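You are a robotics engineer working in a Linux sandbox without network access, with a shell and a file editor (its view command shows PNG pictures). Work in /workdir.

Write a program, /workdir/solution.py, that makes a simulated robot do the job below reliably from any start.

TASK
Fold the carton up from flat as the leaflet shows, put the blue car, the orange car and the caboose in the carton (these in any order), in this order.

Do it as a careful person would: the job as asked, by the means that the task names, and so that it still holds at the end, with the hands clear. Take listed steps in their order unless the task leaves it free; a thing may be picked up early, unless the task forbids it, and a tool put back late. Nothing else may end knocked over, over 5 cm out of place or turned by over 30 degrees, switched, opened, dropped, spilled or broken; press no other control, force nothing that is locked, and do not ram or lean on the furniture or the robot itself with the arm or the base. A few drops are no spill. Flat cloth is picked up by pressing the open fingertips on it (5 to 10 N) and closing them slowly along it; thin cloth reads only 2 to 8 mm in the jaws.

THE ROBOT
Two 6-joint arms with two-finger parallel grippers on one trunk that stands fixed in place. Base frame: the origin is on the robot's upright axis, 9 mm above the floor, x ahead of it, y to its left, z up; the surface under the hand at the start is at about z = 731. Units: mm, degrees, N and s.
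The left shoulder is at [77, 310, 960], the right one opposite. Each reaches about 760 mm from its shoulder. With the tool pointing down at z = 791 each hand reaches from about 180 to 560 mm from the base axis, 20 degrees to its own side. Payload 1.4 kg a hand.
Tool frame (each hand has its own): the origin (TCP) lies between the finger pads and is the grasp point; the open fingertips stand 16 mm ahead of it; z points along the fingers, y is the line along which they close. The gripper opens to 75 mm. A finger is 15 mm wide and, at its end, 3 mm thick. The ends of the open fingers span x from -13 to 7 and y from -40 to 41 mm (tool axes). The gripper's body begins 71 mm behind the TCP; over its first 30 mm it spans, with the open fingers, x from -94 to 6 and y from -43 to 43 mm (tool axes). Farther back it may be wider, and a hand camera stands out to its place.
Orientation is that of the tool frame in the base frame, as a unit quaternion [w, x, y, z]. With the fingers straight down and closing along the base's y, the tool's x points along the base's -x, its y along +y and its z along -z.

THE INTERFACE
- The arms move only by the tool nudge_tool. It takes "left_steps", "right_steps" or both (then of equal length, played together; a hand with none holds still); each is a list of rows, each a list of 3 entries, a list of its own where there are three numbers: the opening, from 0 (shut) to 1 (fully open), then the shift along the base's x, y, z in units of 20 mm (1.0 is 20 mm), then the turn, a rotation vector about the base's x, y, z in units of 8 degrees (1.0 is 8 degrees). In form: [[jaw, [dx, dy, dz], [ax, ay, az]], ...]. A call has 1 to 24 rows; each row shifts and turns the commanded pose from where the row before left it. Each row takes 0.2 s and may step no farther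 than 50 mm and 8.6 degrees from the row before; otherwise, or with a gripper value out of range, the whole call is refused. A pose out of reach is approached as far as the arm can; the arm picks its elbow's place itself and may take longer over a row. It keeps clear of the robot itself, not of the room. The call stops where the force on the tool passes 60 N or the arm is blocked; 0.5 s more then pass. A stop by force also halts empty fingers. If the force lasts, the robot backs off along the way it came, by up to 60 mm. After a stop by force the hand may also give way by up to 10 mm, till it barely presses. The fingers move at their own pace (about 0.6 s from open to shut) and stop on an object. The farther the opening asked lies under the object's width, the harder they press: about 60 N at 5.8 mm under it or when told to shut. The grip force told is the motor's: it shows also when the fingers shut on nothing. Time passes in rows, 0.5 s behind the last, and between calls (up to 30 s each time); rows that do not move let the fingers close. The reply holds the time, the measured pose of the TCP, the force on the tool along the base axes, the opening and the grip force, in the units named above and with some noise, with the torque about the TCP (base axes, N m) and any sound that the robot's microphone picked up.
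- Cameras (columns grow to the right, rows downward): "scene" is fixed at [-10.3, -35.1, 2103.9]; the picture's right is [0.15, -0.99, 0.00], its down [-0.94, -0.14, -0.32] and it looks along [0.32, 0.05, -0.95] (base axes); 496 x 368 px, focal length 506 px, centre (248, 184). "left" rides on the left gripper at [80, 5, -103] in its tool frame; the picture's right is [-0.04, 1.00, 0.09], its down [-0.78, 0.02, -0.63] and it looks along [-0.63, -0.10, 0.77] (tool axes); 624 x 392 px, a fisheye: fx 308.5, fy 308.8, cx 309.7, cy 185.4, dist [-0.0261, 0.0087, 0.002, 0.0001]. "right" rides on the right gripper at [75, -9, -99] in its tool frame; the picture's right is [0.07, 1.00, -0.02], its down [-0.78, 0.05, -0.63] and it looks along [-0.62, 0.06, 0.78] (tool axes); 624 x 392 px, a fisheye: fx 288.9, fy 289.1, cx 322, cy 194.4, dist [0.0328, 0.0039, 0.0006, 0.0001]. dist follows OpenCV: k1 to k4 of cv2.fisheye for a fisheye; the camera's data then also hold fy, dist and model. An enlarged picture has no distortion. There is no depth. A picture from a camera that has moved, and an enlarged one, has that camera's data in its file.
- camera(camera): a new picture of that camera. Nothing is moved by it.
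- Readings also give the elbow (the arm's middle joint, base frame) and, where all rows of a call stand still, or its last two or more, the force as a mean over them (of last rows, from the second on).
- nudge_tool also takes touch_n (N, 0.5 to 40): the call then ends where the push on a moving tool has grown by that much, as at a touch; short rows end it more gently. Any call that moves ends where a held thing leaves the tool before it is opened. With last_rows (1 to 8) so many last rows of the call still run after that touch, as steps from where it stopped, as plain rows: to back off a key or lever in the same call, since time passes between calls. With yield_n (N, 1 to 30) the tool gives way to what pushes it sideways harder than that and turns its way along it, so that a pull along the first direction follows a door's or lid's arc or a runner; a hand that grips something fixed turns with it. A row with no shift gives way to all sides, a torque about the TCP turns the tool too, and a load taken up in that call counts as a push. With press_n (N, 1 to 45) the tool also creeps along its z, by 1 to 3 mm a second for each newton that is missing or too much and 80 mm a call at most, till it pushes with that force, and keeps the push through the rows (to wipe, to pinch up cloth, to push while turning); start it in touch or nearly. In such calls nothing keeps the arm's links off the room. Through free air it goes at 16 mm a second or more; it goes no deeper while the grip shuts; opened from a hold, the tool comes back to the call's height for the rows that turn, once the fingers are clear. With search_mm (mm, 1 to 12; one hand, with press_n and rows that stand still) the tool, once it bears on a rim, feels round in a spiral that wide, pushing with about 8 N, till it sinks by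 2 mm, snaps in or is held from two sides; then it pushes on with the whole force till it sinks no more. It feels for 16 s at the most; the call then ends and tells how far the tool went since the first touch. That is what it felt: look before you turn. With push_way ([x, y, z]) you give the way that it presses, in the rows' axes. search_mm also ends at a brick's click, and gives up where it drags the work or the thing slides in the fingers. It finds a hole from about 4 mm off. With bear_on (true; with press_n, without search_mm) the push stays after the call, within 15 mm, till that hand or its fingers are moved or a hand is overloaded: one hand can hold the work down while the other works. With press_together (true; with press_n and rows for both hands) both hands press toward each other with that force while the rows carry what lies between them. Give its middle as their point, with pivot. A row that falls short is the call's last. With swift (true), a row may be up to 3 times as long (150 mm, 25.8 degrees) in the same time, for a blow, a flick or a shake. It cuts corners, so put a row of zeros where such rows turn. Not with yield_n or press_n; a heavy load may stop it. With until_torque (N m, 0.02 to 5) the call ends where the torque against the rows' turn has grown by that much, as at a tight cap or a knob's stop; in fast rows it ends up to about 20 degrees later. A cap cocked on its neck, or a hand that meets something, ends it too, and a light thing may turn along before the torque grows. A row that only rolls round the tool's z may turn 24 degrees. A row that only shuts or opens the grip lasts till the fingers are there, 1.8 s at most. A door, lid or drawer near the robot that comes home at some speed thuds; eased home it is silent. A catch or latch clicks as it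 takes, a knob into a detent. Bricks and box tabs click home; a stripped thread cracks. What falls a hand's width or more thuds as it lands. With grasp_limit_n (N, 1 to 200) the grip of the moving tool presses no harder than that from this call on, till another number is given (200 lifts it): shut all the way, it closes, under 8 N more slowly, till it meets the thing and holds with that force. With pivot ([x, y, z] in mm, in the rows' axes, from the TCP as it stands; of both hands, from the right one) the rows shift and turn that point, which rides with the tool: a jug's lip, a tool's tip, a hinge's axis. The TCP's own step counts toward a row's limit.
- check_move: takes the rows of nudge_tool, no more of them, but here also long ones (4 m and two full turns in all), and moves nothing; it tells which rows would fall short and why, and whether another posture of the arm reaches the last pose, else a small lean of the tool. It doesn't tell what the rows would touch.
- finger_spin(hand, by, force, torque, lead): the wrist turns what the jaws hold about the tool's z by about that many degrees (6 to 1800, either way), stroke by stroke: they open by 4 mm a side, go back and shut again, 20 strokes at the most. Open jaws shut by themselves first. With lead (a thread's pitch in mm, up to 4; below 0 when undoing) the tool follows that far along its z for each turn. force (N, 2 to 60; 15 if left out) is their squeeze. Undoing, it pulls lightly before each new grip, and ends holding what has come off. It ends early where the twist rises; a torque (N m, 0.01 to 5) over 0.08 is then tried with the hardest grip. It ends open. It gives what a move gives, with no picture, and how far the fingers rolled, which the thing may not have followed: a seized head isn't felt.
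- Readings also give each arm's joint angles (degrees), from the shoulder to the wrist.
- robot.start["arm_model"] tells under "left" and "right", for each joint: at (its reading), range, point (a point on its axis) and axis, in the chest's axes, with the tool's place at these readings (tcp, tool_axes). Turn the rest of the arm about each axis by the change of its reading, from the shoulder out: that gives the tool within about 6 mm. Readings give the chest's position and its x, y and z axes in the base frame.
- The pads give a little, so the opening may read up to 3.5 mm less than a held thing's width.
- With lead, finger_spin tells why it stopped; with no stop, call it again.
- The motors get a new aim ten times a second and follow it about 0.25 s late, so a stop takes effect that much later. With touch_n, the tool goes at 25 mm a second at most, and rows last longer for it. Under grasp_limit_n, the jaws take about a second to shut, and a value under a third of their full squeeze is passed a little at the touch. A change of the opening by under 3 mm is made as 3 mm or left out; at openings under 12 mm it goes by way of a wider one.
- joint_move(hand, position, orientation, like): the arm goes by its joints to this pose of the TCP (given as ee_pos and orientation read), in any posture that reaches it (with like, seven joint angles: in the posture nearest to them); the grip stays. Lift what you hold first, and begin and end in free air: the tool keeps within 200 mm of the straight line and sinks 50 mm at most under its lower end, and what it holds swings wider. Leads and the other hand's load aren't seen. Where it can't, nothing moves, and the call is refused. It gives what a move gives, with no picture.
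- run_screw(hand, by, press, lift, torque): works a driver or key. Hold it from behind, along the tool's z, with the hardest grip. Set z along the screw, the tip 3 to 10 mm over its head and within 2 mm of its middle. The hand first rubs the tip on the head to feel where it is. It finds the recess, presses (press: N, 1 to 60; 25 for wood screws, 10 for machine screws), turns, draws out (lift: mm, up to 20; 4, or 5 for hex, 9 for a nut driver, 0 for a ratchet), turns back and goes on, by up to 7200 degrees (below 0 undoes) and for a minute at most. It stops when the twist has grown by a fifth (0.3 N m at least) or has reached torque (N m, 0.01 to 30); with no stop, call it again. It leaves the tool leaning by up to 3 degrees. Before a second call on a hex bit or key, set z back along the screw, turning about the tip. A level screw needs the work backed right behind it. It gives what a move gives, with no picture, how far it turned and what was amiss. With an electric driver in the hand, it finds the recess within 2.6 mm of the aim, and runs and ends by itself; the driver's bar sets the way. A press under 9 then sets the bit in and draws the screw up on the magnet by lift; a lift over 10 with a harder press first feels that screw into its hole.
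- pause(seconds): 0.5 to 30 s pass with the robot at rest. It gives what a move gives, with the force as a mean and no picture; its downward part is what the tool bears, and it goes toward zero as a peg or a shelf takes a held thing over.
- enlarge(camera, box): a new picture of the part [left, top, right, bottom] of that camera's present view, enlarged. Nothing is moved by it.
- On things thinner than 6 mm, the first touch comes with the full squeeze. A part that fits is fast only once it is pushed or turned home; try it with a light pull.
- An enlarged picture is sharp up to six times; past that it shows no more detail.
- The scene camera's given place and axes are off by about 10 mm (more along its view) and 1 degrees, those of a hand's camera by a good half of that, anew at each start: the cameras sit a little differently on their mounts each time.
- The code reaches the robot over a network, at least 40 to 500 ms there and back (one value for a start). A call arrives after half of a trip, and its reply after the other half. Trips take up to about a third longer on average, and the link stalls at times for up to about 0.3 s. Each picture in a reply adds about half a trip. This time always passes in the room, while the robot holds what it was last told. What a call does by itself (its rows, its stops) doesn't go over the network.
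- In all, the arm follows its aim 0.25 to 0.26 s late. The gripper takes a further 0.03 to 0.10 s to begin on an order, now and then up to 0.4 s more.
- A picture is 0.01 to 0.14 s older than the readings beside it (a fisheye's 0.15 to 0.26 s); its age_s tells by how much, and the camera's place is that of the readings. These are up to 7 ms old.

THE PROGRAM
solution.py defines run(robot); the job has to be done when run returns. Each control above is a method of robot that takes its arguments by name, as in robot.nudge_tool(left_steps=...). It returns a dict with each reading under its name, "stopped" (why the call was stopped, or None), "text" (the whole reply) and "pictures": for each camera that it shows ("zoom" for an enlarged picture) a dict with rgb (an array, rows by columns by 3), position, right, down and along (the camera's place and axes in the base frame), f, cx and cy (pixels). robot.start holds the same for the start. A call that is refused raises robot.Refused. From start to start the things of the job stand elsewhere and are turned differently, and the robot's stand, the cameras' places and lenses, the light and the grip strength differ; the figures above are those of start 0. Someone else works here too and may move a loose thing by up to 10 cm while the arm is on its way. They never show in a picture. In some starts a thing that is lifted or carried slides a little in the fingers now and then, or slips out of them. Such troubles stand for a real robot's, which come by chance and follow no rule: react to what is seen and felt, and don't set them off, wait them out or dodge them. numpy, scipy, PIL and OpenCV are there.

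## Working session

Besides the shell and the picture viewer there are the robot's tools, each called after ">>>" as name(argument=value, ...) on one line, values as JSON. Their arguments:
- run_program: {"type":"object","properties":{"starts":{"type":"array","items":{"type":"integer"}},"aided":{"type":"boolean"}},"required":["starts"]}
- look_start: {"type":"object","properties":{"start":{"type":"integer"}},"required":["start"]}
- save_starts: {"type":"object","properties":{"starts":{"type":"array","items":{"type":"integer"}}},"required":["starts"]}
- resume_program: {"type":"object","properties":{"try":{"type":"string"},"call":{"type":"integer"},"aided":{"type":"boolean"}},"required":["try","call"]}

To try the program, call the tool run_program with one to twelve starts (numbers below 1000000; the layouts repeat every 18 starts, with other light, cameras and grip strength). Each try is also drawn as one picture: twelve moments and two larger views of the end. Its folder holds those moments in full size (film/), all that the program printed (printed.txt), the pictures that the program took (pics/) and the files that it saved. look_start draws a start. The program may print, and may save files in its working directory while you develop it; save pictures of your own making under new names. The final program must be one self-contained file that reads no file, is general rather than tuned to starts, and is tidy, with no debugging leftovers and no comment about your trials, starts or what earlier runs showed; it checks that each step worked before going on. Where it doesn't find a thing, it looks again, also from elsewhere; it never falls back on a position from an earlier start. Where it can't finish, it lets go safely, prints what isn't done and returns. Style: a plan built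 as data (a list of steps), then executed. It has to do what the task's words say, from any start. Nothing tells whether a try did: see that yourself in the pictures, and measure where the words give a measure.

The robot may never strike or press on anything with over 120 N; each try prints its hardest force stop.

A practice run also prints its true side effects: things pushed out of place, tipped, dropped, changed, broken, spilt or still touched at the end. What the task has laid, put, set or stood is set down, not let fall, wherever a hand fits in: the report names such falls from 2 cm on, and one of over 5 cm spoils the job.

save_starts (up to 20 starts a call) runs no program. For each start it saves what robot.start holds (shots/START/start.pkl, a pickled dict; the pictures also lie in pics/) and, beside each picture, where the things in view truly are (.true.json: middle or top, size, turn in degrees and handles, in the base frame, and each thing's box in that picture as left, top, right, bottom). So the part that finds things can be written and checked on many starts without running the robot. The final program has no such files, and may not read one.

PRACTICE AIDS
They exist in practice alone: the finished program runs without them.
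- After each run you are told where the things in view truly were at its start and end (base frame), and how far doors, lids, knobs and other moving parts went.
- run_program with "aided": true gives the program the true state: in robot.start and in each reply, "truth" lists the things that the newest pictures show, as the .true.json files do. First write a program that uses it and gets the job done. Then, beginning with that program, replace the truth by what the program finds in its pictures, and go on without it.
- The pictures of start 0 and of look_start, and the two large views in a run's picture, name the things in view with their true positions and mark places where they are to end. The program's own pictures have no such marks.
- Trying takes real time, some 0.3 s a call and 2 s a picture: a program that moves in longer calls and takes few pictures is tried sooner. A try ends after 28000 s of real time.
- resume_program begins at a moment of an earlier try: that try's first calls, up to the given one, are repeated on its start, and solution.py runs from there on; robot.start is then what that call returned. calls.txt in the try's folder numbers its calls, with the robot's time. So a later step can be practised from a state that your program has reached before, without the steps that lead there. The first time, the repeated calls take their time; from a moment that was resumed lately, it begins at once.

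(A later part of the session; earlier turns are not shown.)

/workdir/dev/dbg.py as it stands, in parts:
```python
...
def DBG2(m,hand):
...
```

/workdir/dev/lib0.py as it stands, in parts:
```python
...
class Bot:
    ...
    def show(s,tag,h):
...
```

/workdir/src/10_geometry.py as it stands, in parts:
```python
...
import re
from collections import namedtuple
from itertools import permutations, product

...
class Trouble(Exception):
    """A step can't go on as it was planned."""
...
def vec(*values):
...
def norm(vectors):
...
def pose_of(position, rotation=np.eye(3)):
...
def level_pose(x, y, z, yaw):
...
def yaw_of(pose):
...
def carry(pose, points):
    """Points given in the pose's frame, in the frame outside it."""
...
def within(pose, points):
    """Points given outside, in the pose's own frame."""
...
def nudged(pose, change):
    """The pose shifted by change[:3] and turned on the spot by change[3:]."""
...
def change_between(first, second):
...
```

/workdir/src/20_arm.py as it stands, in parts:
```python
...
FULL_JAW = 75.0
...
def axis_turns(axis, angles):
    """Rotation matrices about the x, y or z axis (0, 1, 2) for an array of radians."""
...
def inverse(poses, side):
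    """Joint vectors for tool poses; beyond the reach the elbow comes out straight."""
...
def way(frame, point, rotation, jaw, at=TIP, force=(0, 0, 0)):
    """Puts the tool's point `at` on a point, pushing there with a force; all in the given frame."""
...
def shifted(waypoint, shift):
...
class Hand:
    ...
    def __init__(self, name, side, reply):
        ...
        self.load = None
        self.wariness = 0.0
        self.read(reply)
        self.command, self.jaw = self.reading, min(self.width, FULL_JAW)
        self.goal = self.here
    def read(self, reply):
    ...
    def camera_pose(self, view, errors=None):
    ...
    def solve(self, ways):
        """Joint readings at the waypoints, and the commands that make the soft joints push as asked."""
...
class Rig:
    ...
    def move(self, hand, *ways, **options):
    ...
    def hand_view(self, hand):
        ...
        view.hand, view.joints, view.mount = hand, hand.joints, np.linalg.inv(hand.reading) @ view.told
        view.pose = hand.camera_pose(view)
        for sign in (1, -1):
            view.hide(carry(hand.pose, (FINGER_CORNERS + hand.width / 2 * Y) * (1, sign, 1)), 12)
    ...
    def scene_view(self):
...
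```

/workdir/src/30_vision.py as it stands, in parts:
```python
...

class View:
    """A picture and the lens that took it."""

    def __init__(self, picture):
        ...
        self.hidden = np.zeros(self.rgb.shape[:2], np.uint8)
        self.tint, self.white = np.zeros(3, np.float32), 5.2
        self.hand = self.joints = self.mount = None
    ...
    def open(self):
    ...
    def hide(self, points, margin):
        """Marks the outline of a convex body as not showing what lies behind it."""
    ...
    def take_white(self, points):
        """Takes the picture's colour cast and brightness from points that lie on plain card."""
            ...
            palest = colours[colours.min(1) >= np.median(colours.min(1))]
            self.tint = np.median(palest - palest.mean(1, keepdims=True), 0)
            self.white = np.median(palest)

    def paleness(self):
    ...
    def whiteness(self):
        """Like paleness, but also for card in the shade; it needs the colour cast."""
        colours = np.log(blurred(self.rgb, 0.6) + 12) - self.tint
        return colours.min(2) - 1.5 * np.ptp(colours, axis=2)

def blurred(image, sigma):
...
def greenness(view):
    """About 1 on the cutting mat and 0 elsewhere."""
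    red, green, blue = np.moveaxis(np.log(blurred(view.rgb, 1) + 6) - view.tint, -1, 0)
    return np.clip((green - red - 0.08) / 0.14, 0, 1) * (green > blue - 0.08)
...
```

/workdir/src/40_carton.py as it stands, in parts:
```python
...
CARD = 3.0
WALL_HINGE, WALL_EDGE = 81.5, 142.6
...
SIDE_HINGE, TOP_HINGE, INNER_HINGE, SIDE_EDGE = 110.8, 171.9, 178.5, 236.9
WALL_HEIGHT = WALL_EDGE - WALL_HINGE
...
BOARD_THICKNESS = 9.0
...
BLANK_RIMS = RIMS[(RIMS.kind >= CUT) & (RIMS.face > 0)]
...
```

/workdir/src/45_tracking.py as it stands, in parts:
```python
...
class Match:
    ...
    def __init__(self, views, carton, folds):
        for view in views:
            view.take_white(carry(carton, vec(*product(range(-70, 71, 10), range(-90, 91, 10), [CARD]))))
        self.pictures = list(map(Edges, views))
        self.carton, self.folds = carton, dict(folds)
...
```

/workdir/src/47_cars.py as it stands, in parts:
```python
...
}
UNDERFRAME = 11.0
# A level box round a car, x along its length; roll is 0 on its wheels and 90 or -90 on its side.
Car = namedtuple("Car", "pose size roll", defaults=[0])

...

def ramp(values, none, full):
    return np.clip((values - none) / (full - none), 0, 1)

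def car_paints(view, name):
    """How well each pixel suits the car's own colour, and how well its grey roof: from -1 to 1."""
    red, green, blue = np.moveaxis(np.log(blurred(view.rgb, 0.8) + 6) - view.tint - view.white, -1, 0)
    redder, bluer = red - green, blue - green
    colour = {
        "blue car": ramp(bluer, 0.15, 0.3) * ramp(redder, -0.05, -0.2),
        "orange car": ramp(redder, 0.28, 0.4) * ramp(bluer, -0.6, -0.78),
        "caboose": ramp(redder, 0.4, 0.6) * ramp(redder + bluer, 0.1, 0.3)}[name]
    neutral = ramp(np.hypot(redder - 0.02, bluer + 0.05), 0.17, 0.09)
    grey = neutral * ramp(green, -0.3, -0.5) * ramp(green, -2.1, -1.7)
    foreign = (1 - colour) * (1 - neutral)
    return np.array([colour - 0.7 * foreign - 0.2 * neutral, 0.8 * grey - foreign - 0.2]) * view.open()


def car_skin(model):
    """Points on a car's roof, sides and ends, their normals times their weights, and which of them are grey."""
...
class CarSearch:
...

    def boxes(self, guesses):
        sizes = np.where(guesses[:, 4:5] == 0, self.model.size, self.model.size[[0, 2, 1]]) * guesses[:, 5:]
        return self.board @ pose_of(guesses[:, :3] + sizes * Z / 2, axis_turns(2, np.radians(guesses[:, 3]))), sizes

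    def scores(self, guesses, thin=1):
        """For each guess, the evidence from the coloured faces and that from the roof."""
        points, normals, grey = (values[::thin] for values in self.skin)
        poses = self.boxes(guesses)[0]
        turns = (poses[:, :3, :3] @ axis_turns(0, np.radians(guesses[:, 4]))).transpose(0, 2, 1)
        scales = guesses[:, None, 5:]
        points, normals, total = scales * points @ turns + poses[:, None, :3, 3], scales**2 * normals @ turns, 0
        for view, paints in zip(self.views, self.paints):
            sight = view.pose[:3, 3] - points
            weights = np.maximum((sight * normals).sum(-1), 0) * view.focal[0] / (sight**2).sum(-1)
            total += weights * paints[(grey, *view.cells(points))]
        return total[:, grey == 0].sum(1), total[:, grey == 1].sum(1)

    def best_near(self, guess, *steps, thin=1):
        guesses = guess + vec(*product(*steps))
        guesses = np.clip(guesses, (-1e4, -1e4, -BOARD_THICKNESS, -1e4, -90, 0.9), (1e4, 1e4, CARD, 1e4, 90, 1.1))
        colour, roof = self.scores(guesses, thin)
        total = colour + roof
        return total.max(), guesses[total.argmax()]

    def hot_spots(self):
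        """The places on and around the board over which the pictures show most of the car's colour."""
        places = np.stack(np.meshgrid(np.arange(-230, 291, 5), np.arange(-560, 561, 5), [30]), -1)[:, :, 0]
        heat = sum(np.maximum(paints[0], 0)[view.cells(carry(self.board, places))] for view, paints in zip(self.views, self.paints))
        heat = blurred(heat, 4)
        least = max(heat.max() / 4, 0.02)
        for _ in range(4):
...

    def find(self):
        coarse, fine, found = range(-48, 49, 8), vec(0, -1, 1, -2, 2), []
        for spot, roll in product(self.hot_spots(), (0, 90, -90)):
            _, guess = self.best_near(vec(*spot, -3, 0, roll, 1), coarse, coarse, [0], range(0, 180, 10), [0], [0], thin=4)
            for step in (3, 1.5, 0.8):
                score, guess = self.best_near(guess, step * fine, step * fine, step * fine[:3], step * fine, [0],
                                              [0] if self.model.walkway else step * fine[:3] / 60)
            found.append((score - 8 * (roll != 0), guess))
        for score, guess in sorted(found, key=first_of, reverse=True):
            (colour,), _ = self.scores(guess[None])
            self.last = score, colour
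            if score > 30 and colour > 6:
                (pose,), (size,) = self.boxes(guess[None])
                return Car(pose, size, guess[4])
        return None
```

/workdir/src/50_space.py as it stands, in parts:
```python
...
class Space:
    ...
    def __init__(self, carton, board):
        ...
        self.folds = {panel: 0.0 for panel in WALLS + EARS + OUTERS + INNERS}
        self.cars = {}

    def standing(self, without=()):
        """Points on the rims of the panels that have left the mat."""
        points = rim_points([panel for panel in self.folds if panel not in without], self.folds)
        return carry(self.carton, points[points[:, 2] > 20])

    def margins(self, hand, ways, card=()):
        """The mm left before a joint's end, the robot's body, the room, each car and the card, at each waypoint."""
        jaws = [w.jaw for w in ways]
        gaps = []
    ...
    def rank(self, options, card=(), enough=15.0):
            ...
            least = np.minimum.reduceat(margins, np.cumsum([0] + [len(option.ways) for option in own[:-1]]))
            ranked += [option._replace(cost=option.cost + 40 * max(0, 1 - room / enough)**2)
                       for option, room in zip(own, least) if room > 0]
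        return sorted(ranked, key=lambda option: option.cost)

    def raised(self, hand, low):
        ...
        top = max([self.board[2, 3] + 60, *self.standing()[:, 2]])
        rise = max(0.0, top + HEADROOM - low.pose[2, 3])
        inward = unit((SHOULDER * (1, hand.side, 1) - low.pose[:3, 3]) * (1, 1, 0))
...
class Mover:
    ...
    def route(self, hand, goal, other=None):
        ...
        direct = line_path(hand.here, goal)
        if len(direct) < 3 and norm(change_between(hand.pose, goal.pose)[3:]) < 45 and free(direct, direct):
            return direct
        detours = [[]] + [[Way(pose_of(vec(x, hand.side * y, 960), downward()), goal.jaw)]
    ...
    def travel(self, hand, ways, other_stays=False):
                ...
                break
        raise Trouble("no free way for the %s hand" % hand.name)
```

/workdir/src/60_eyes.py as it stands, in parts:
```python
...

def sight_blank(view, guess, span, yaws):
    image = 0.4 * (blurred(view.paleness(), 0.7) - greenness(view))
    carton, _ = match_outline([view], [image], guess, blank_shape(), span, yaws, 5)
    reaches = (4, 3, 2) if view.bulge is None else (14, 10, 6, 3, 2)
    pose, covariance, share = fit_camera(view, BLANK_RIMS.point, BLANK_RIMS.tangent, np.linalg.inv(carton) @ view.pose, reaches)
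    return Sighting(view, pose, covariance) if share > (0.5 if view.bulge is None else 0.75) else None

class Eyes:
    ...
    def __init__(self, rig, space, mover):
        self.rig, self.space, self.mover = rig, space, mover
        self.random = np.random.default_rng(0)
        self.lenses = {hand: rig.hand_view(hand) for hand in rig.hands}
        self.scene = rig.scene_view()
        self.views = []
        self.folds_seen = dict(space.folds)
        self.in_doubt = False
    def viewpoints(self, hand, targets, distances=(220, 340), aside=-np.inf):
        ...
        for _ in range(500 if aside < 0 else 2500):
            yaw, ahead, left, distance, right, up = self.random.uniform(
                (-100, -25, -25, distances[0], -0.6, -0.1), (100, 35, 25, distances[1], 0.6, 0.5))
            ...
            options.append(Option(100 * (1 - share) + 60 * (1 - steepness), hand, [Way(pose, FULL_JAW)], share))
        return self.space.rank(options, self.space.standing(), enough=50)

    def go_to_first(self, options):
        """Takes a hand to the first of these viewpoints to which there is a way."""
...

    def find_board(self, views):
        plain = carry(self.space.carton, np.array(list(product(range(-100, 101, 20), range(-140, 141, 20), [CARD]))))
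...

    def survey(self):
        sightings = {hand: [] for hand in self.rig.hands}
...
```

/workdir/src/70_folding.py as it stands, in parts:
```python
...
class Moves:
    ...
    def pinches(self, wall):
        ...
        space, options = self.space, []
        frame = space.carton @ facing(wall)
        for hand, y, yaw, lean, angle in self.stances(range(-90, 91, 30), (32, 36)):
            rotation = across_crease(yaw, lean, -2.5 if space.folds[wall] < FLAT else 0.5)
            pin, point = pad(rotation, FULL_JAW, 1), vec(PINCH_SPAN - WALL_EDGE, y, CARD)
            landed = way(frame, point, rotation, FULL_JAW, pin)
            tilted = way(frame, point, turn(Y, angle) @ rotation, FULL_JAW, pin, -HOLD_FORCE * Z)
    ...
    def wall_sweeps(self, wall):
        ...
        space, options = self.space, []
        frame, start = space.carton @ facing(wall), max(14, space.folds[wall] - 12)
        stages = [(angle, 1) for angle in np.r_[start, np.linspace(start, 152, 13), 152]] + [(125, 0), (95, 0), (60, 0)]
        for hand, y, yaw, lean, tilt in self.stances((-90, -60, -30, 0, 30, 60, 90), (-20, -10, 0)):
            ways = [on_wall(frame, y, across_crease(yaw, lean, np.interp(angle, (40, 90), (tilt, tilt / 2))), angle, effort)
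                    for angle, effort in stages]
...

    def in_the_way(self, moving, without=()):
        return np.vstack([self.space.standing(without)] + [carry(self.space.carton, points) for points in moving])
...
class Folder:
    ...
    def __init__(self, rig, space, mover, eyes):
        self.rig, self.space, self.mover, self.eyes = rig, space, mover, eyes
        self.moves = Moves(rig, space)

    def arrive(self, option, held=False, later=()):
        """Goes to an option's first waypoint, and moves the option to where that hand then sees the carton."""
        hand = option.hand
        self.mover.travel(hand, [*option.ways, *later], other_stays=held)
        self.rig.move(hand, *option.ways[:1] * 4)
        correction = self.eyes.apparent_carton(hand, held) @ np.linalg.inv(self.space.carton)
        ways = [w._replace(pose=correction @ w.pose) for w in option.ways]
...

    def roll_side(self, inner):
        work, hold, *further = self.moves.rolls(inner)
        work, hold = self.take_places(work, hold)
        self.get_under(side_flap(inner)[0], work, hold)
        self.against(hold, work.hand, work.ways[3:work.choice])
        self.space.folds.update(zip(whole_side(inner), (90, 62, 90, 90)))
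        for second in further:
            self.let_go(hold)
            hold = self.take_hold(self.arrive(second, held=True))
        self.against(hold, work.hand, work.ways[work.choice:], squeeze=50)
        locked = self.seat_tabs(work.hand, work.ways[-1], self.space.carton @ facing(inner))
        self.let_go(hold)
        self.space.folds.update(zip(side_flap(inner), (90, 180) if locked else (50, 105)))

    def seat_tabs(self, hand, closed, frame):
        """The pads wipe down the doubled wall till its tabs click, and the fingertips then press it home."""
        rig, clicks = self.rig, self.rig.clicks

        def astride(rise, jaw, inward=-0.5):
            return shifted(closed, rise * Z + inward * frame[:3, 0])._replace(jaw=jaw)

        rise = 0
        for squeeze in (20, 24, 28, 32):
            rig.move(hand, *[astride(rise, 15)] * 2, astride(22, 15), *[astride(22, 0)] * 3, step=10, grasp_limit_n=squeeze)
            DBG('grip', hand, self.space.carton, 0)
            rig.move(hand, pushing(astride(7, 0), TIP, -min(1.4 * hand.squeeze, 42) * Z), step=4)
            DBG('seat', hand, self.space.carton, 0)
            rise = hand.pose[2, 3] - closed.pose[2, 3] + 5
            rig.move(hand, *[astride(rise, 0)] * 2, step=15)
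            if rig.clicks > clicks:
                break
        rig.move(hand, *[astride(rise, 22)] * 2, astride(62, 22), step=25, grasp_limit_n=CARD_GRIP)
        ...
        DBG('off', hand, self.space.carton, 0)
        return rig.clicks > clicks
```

View /workdir/start0/pics/000_scene.png

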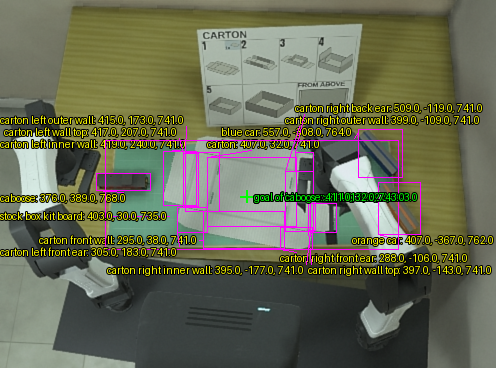

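```bash
cd /workdir && cp -r src tmp/src_061 && cat tools/env.py && python3 - <<'E'
import re
def sub(f,a,b,n=1):
    s=open(f).read(); assert s.count(a)>=1,(f,a); open(f,'w').write(s.replace(a,b) if n==0 else s.replace(a,b,n))
sub('src/10_geometry.py','from collections import namedtuple\n','from collections import Counter, namedtuple\nfrom contextlib import suppress\nfrom copy import copy\n')
# per-hand colour cast
sub('src/20_arm.py','''        self.wariness = 0.0
''','''        self.wariness = 0.0
        self.cast = PLAIN_CAST
''')
sub('src/20_arm.py','''        view.pose = hand.camera_pose(view)
''','''        view.pose, view.cast = hand.camera_pose(view), hand.cast
''')
sub('src/30_vision.py','''class View:
''','''# How white card looks to a camera: the logarithms of its red, green and blue.
PLAIN_CAST = np.full(3, 5.2, np.float32)


class View:
''')
sub('src/30_vision.py','self.tint, self.white = np.zeros(3, np.float32), 5.2','self.cast = PLAIN_CAST')
sub('src/30_vision.py','''            self.tint = np.median(palest - palest.mean(1, keepdims=True), 0)
            self.white = np.median(palest)
''','''            self.cast = np.median(palest - palest.mean(1, keepdims=True), 0) + np.median(palest)
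''')
sub('src/30_vision.py','+ 12) - self.tint\n','+ 12) - self.cast\n')
sub('src/30_vision.py','+ 6) - view.tint,','+ 6) - view.cast,')
sub('src/47_cars.py','- view.tint - view.white,','- view.cast,')
sub('src/45_tracking.py','''        for view in views:
            view.take_white(carry(carton, vec(*product(range(-70, 71, 10), range(-90, 91, 10), [CARD]))))
''','')
s=open('src/47_cars.py').read()
a=s.index('def car_paints')
s=s[:a]+'''def car_paints(view, name):
    """How well each pixel suits the car's own colour and its grey roof (from -1 to 1), and whether it is in view."""
    red, green, blue = np.moveaxis(np.log(blurred(view.rgb, 0.8) + 6) - view.cast, -1, 0)
    redder, bluer = red - green, blue - green
    colour = {
        "blue car": ramp(bluer, 0.15, 0.3) * ramp(redder, -0.05, -0.2),
        "orange car": ramp(redder, 0.28, 0.4) * ramp(bluer, -0.6, -0.78),
        "caboose": ramp(redder, 0.4, 0.6) * ramp(redder + bluer, 0.1, 0.3)}[name]
    neutral = ramp(np.hypot(redder - 0.02, bluer + 0.05), 0.17, 0.09)
    grey = neutral * ramp(green, -0.3, -0.5) * ramp(green, -2.1, -1.7)
    foreign = (1 - colour) * (1 - neutral)
    return np.array([colour - 0.7 * foreign - 0.2 * neutral, 0.8 * grey - foreign - 0.2, np.ones_like(grey)]) * view.open()


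'''+s[s.index('def car_skin'):s.index('    def boxes')]+'''    def boxes(self, guesses):
        sizes = np.where(guesses[:, 4:5] == 0, self.model.size, self.model.size[[0, 2, 1]]) * guesses[:, 5:]
        return self.board @ pose_of(guesses[:, :3] + sizes * Z / 2, axis_turns(2, np.radians(guesses[:, 3]))), sizes

    def car_at(self, guess):
        (pose,), (size,) = self.boxes(guess[None])
        return Car(pose, size, guess[4])

    def scores(self, guesses, thin=1):
        """For each guess, the evidence from the coloured faces, that from the roof, and how much of both is in view."""
        points, normals, grey = (values[::thin] for values in self.skin)
        poses = self.boxes(guesses)[0]
        turns = (poses[:, :3, :3] @ axis_turns(0, np.radians(guesses[:, 4]))).transpose(0, 2, 1)
        scales, total, due = guesses[:, None, 5:], 0, 0
        points, normals = scales * points @ turns + poses[:, None, :3, 3], scales**2 * normals @ turns
        for view, paints in zip(self.views, self.paints):
            sight, cells = view.pose[:3, 3] - points, view.cells(points)
            weights = np.maximum((sight * normals).sum(-1), 0) * view.focal[0] / (sight**2).sum(-1)
            total += weights * paints[(grey, *cells)]
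            due += (weights * paints[2][cells]).sum(1)
        return total[:, grey == 0].sum(1), total[:, grey == 1].sum(1), due

    def best_near(self, guess, *steps, thin=1):
        guesses = guess + vec(*product(*steps))
        guesses = np.clip(guesses, (-1e4, -1e4, -BOARD_THICKNESS, -1e4, -90, 0.9), (1e4, 1e4, CARD, 1e4, 90, 1.1))
        colour, roof, _ = self.scores(guesses, thin)
        total = colour + roof
        return total.max(), guesses[total.argmax()]

'''+s[s.index('    def hot_spots'):s.index('    def find(self)')]+'''    def find(self):
        coarse, found = range(-48, 49, 8), []
        for spot, roll in product(self.hot_spots(), (0, 90, -90)):
            _, guess = self.best_near(vec(*spot, -3, 0, roll, 1), coarse, coarse, [0], range(0, 180, 10), [0], [0], thin=4)
            for steps in np.outer((3, 1.5, 0.8), NEARBY):
                score, guess = self.best_near(guess, steps, steps, steps[:3], steps, [0],
                                              [0] if self.model.walkway else steps[:3] / 60)
            if score > 30 and self.scores(guess[None])[0] > 6:
                found.append((score - 8 * (roll != 0), guess))
        return self.car_at(max(found, key=first_of)[1]) if found else None

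    def follow(self, car):
        """The car as it now shows near its last place; None if that place is in view and the car has left it."""
        foot = within(self.board, carry(car.pose, -car.size * Z / 2))
        guess = vec(*foot, yaw_of(car.pose) - yaw_of(self.board), car.roll, car.size[0] / self.model.size[0])
        due = self.scores(guess[None])[2][0]
        if due < 60:
            return car
        for steps in np.outer((4, 1.5, 0.6), NEARBY):
            score, guess = self.best_near(guess, steps, steps, [0], steps, [0], [0])
        DBG3(self, score, due, self.car_at(guess), car)
        return self.car_at(guess) if score > 0.25 * due else None


'''
s=s.replace("UNDERFRAME = 11.0\n","UNDERFRAME = 11.0\nNEARBY = vec(0, -1, 1, -2, 2)\n")
s=s.replace('''def ramp(''','''def footprint(car):
    """Points round a car, at half its height."""
    return carry(car.pose, vec(*product(np.linspace(-0.5, 0.5, 9), (-0.5, 0.5), [0])) * car.size)


def ramp(''')
open('src/47_cars.py','w').write(s)

sub('src/50_space.py','''        self.cars = {}

''','''        self.cars = {}
        self.random, self.restlessness = np.random.default_rng(0), 0.0

    def without(self, names):
        """The same space with these cars left out."""
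        rest = copy(self)
        rest.cars = {name: car for name, car in self.cars.items() if name not in names}
        return rest

''')
sub('src/50_space.py','''            ranked += [option._replace(cost=option.cost + 40 * max(0, 1 - room / enough)**2)
                       for option, room in zip(own, least) if room > 0]
''','''            extras = 40 * np.maximum(0, 1 - least / enough)**2 + self.random.uniform(0, self.restlessness, len(own))
            ranked += [option._replace(cost=option.cost + extra) for option, extra, room in zip(own, extras, least) if room > 0]
''')
sub('src/50_space.py','top + HEADROOM - low.pose[2, 3])','top + HEADROOM + 30 * bool(hand.load) - low.pose[2, 3])')
sub('src/50_space.py','''        if len(direct) < 3 and norm(change_between(hand.pose, goal.pose)[3:]) < 45 and free(direct, direct):
''','''        short = len(direct) < 3 and norm(change_between(hand.pose, goal.pose)[3:]) < 45
        if (short or hand.load) and free(direct, direct):
''')
sub('src/50_space.py','''        raise Trouble("no free way for the %s hand" % hand.name)
''','''        raise Trouble("no free way for the %s hand" % hand.name)

    def back_off(self):
        """Both hands stop pressing, let go and rise clear of the work."""
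        low = [hand for hand in self.rig.hands if hand.pose[2, 3] < self.space.board[2, 3] + 110]
        for rise, opening in ((5, 0), (0, 16), (80, 0)):
            for hand in low:
                jaw = min(hand.width + opening, FULL_JAW) if opening else hand.jaw
                with suppress(Trouble):
                    self.rig.move(hand, *[shifted(hand.here, rise * Z)._replace(jaw=jaw)] * 2, step=15)
''')

s=open('src/60_eyes.py').read()
s=s.replace("        self.random = np.random.default_rng(0)\n","").replace("self.random.uniform(","self.space.random.uniform(")
s=s.replace("        self.scene = rig.scene_view()\n        self.views = []\n","")
s=s.replace('''        return self.space.rank(options, self.space.standing(), enough=50)
''','''        ranked = self.space.rank(options, self.space.standing(), enough=50)
        if not ranked:
            raise Trouble("the %s hand has no place to look from" % hand.name)
        return ranked
''')
a,b=s.index('    def go_to_first'),s.index('    def find_board')
s=s[:a]+'''    def go_to_best(self, options, extra_costs):
        """Takes a hand to the best of these viewpoints to which there is a way."""
        for k in np.argsort(extra_costs + list(map(cost_of, options)))[:4]:
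            with suppress(Trouble):
                return self.mover.travel(options[k].hand, options[k].ways)

    def go_apart(self, options, taken, axes=np.eye(3)):
        """Goes to a viewpoint that is near at hand but, along the axes, far from those taken; gives the camera's place."""
        hand, poses = options[0].hand, np.array([option.ways[0].pose for option in options])
        mount = self.lenses[hand].mount
        apart = sum(np.minimum(norm(((poses @ mount)[:, :3, 3] - other) @ axes), 130) for other in taken)
        self.go_to_best(options, 8 * norm(inverse(poses, hand.side) - hand.joints) - apart / 7)
        return (hand.pose @ mount)[:3, 3]

    def steady_view(self, hand):
        self.rig.move(hand, *[hand.goal] * 3)
        return self.rig.hand_view(hand)

    def look_round(self, hand, targets, distances):
        """Two pictures of the target points, from different sides."""
        options, taken, views = self.viewpoints(hand, targets, distances)[:80], [], []
        for _ in range(2):
            taken.append(self.go_apart(options, taken))
            views.append(self.steady_view(hand))
        return views

'''+s[b:]
a=s.index('    def survey')
s=s[:a]+'''    def gather_sightings(self, hand, count, span, yaws):
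        """Looks at the flat blank in postures as unlike each other as can be."""
        options = self.viewpoints(hand, carry(self.space.carton, BLANK_RIMS.point[::5]))[:60]
        postures = hand.solve([option.ways[0] for option in options])[0]
        visited, found = [hand.joints], []
        while len(found) < count and len(visited) < 9:
            self.go_to_best(options, -60 * cdist(postures, visited, w=(3, 3, 3, 2, 2, 0.5)).min(1))
            visited.append(hand.joints)
            found += sight_blank(self.steady_view(hand), self.space.carton, span, yaws)
        return found

    def take_stock(self, sightings, overhead):
        """Sets the blank's and the board's place, the arms' errors and the cameras' colour casts."""
        self.calibrate(sightings)
        every = sum(sightings.values(), overhead)
        for sighting in every:
            sighting.view.pose = self.space.carton @ sighting.pose
        if every:
            self.find_board([sighting.view for sighting in every])
        for hand, own in sightings.items():
            hand.cast = np.median([sighting.view.cast for sighting in own] or [PLAIN_CAST], 0)

    def survey(self):
        """Finds the flat blank, the board and the cars."""
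        space, anywhere, nearby = self.space, (230, range(-48, 49, 3)), (130, range(-21, 22, 3))
        overhead = sight_blank(self.rig.scene_view(), TABLE_MIDDLE, *anywhere)
        for view, pose, _ in overhead:
            seen = view.told @ np.linalg.inv(pose)
            space.carton = level_pose(*seen[:2, 3], TABLE_MIDDLE[2, 3], yaw_of(seen))
        sightings = {hand: sight_blank(view, TABLE_MIDDLE, *anywhere) for hand, view in self.lenses.items()}
        self.take_stock(sightings, overhead)
        for search in (nearby, anywhere):
            for hand, own in sightings.items():
                if len(own) < 4:
                    own += self.gather_sightings(hand, 6 - len(own), *search)
            self.take_stock(sightings, overhead)
            if min(map(len, sightings.values())) >= 4:
                return self.find_cars(list(MODELS))
        raise Trouble("the flat carton can't be made out")

    def find_cars(self, names):
        """Searches both ends of the board, and then its middle and the table round it, till the cars are found."""
        space, views = self.space, []
        for name in names:
            space.cars.pop(name, None)
        for xs, ys in (((-140, 170), (240, 470)), ((-160, 170), (0, 240)), ((-220, 0), (150, 520)), ((0, 240), (150, 520))):
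            for hand in self.rig.hands:
                if missing := [name for name in names if name not in space.cars]:
                    area = vec(*product(np.linspace(*xs, 6), hand.side * np.linspace(*ys, 5), [25]))
                    views += self.look_round(hand, carry(space.board, area), (270, 380))
                    space.cars.update({name: car for name in missing if (car := CarSearch(name, views, space.board).find())})

    def locate_car(self, name):
        """Measures a car from close by; if it isn't where it was last seen, searches for it first."""
        space = self.space
        for search in (name not in space.cars, True):
            if search:
                self.find_cars([name])
            if car := space.cars.get(name):
                hand = self.rig.left if car.pose[1, 3] > 0 else self.rig.right
                if car := CarSearch(name, self.look_round(hand, footprint(car), (190, 270)), space.board).find():
                    space.cars[name] = car
                    return
        raise Trouble("the %s can't be found" % name)

    def apparent_car(self, hand, name):
        """Where a car lies for the hand that hovers over it."""
        car = CarSearch(name, [self.steady_view(hand)], self.space.board).follow(self.space.cars[name])
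        if not car or norm(car.pose[:3, 3] - self.space.cars[name].pose[:3, 3]) > 11:
            raise Trouble("the %s isn't where it was" % name)
        return car

    def step_back(self):
        """Each hand goes to its own side of the carton; gives what their cameras then see."""
        space, taken = self.space, []
        targets = carry(space.carton, rim_points(space.folds, space.folds)[::4])
        for hand in self.rig.hands:
            taken.append(self.go_apart(self.viewpoints(hand, targets, (250, 350), 120)[:120], taken, space.carton[:3, :1]))
        return [self.rig.hand_view(self.rig.left), self.steady_view(self.rig.right)]

    def inspect(self):
        """Finds where the carton lies and how far each crease is folded; gives the pictures that show it."""
        space, views = self.space, []
        for enough in (0.82, 0.7, 0.55):
            views = views[-2:] + self.step_back()
            matches = []
            for wide, folds in product((False, True), (space.folds, self.folds_seen)):
                matches.append(Match([self.past_cars(view) for view in views], space.carton, folds))
                matches[-1].measure(wide)
                match = max(matches, key=Match.evidence)
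                if match.share() > (0.89 if len(matches) == 1 else 0.75):
                    break
            DBG4(match, len(matches))
            if match.share() > enough:
                space.carton, space.folds, self.folds_seen = match.carton, match.folds, dict(match.folds)
                for view, picture in zip(views, match.pictures):
                    view.pose = picture.view.pose
                return views
        raise Trouble("the carton can't be made out")

    def past_cars(self, view):
        """The same picture with the cars marked as hiding what lies behind them."""
        masked = copy(view)
        masked.hidden = view.hidden.copy()
        held = [car._replace(pose=view.hand.pose @ car.pose) for car in [view.hand.load] if car]
        for car in [*self.space.cars.values(), *held]:
            corners = carry(car.pose, vec(*product((-0.5, 0.5), repeat=3)) * car.size)
            if (within(view.pose, corners)[:, 2] > 10).all():
                masked.hide(corners, 3)
        return masked

    def look_over(self):
        """Measures the carton, and looks for any car that the same pictures miss at its place."""
        views = self.inspect()
        for name, car in list(self.space.cars.items()):
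            if seen := CarSearch(name, views, self.space.board).follow(car):
                self.space.cars[name] = seen if is_inside(self.space.carton, seen) else car
            else:
                with suppress(Trouble):
                    self.locate_car(name)

    def apparent_carton(self, hand, held):
        """Where the carton lies for this hand, now that it is close: that takes out the errors of this posture."""
        match = Match([self.past_cars(self.steady_view(hand))], self.space.carton, self.space.folds)
        match.refine((12, 8, 4, 2), 2)
        DBG2(match, hand)
        self.in_doubt = match.share() < 0.5 and not held and not self.in_doubt
        if self.in_doubt:
            raise Trouble("the carton isn't where it was")
        if match.share() < 0.65:
            return self.space.carton
        return hand.pose @ np.linalg.inv(nudged(hand.pose, match.slips[0])) @ match.carton


'''
s=s.replace('''def sight_blank(view, guess, span, yaws):
''','''def sight_blank(view, guess, span, yaws):
    """The sighting of the flat blank in a picture, in a list that is empty if it doesn't show."""
''').replace("return Sighting(view, pose, covariance) if share > (0.5 if view.bulge is None else 0.75) else None","return [Sighting(view, pose, covariance)] if share > (0.5 if view.bulge is None else 0.75) else []")
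open('src/60_eyes.py','w').write(s)

s=open('src/70_folding.py').read().lstrip('\n')
open('src/70_folding.py','w').write(s)
f='src/70_folding.py'
sub(f,'''        frame, start = space.carton @ facing(wall), max(14, space.folds[wall] - 12)
        stages = [(angle, 1) for angle in np.r_[start, np.linspace(start, 152, 13), 152]] + [(125, 0), (95, 0), (60, 0)]
        for hand, y, yaw, lean, tilt in self.stances((-90, -60, -30, 0, 30, 60, 90), (-20, -10, 0)):
''','''        frame = space.carton @ facing(wall)
        for hand, y, yaw, lean, tilt in self.stances((-90, -60, -30, 0, 30, 60, 90), (-20, -10, -3)):
            start = max(14, 20 + tilt, space.folds[wall] - 12)
            stages = [(angle, 1) for angle in np.r_[start, np.linspace(start, 152, 13), 152]] + [(125, 0), (95, 0), (60, 0)]
''')
sub(f,'''        self.rig.move(hand, *option.ways[:1] * 4)
''','')
sub(f,'''        self.moves = Moves(rig, space)

''','''        self.moves = Moves(rig, space)
        self.clicked = set()

''')
sub(f,'''    def in_the_way(''','''    def straddles(self, inner):
        """The fingers stand astride a side wall that is rolled in, but whose tabs haven't clicked."""
        frame, options = self.space.carton @ facing(inner), []
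        for hand, y, yaw, lean, tilt in self.stances((-25, 0, 25), [1]):
            rotation = across_crease(yaw, lean, tilt)
            closed = way(frame, vec(-SIDE_HINGE - 1.3, y, 16), rotation, 7, pad(rotation, 7, -1))
            options.append(Option(abs(lean) / 2 + abs(y) / 5, hand, [shifted(closed, rise * Z)._replace(jaw=40) for rise in (70, 0)]))
        return [best(self.space.rank(options, self.space.standing(whole_side(inner))))]

    def lockings(self, inner):
        return self.straddles(inner) if self.space.folds[inner] > ROLLED else self.rolls(inner)

    def in_the_way(''')
s=open(f).read(); a=s.index('    def roll_side')
s=s[:a]+'''    def roll_side(self, inner):
        work, hold, *further = self.moves.rolls(inner)
        work, hold = self.take_places(work, hold)
        self.get_under(side_flap(inner)[0], work, hold)
        self.against(hold, work.hand, work.ways[3:work.choice])
        self.space.folds.update(zip(whole_side(inner), (90, 62, 90, 90)))
        for second in further:
            self.let_go(hold)
            hold = self.take_hold(self.arrive(second, held=True))
        self.against(hold, work.hand, work.ways[work.choice:], squeeze=50)
        self.seat_tabs(inner, work.hand, work.ways[-1])
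        self.let_go(hold)

    def lock_side(self, inner):
        self.rig.clicks = 0
        self.clicked.discard(inner)
        if self.space.folds[inner] > ROLLED:
            _, hand, (_, astride), _ = self.arrive(*self.moves.straddles(inner))
            self.rig.move(hand, astride, *[astride._replace(jaw=7)] * 4, step=10, grasp_limit_n=CARD_GRIP)
            self.seat_tabs(inner, hand, astride)
        else:
            self.roll_side(inner)
        self.space.folds.update(zip(side_flap(inner), (90, 180) if self.rig.clicks else (50, 105)))

    def seat_tabs(self, inner, hand, closed):
        """The pads wipe down the doubled wall till its tabs click, and the fingertips then press it home."""
        rig, frame = self.rig, self.space.carton @ facing(inner)
'''+s[s.index('\n        def astride(rise'):]
s=s.replace("if rig.clicks > clicks:\n                break","if rig.clicks:\n                break").replace("        if rig.clicks > clicks:\n","        if rig.clicks:\n            self.clicked.add(inner)\n").replace("        return rig.clicks > clicks\n","")
open(f,'w').write(s.rstrip('\n')+'\n\n\n')
E
tail -c 300 src/50_space.py | cat -A | tail -5
cat > src/75_packing.py <<'E'
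# ---------------------------------------------------------------- packing

CAR_GRIP = 14.0
INSIDE = vec(WALL_HINGE - CARD / 2, 102.7)
RIM_HEIGHT = WALL_HEIGHT + CARD / 2
CARRY_HEIGHT = 88.0
LET_GO = 8.0
# A grip on a car: the car as it then sits in the tool's frame, and the waypoints that set it down in the carton.
Transfer = namedtuple("Transfer", "load berth")


def is_inside(carton, car):
    return (np.abs(within(carton, footprint(car))[:, :2]) < INSIDE + 6).all()


def waist(name, car):
    """Where the fingertips' middle belongs on a car, in its own frame, and its width there."""
    foot = -car.size[2] / 2
    if car.roll:
        return vec(0, -np.sign(car.roll) * UNDERFRAME / 2, foot + 11), car.size[1] - UNDERFRAME
    return vec(0, 0, foot + MODELS[name].eaves * car.size[0] / MODELS[name].size[0] - 14), car.size[1]


def finger_thickness(above_tip):
    return np.interp(above_tip, (0, 22, 60), (3, 7, 23))


class Packer:
    """Puts the cars into the carton side by side, along its length."""

    def __init__(self, rig, space, mover, eyes, folder):
        self.rig, self.space, self.mover, self.eyes, self.folder = rig, space, mover, eyes, folder
        self.set_down = set()

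    def is_packed(self, name):
        return name in self.set_down and name in self.space.cars and is_inside(self.space.carton, self.space.cars[name])

    def berths(self, name):
        """Places for a car that leave the fingers room: by a wall while more cars are to come, else in the widest gap."""
        space, car, options = self.space, self.space.cars[name], []
        neighbours = [other for key, other in space.cars.items() if key != name and is_inside(space.carton, other)]
        middle, width = waist(name, car)
        tips = CARD + car.size[2] / 2 + middle[2]

        def fingers(height):
            return middle + vec(*product((-20, 20), (-1, 1), [0])) * (1, (width + LET_GO) / 2 + finger_thickness(height - tips), 1)

        for x, y, yaw in product(range(-60, 61), (0, -12, 12), (90, -90)):
            placed = car._replace(pose=space.carton @ level_pose(x, y, CARD + car.size[2] / 2, yaw))
            outermost = np.abs(within(space.carton, np.vstack([footprint(placed), carry(placed.pose, fingers(RIM_HEIGHT))]))[:, 0]).max()
            outline = np.vstack([footprint(placed), carry(placed.pose, fingers(48))])
            room = min([INSIDE[0] + 2.5 - outermost] + [beside(other, outline).min() for other in neighbours])
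            waste = (INSIDE[0] - outermost) if len(neighbours) < len(MODELS) - 1 else -min(room, 15)
            options.append(Option(waste + 5 * max(0, -room) + abs(y) / 4, None, None, placed.pose))
        return [min(own, key=cost_of) for own in np.array_split(options, 2) for own in [own]]
E
rm src/75_packing.py
```

```text
import glob,pickle,sys,json,time
sys.path.insert(0,'tools')
for _f in sorted(glob.glob('src/*.py')): exec(compile(open(_f).read(),_f,'exec'))
np.set_printoptions(suppress=True,precision=1,linewidth=170)
from truths import truth
def tpose(t,top=0): return level_pose(*t['centre'][:2],t['foot_top_z'][top],t['yaw']+90)
class Fake:
    def __init__(s,st): s.start=st
    def camera(s,camera): return s.start
def start(s): return pickle.load(open(f'shots/{s}/start.pkl','rb'))
            for hand in low:$
                jaw = min(hand.width + opening, FULL_JAW) if opening else hand.jaw$
                with suppress(Trouble):$
                    self.rig.move(hand, *[shifted(hand.here, rise * Z)._replace(jaw=jaw)] * 2, step=15)$
$
```

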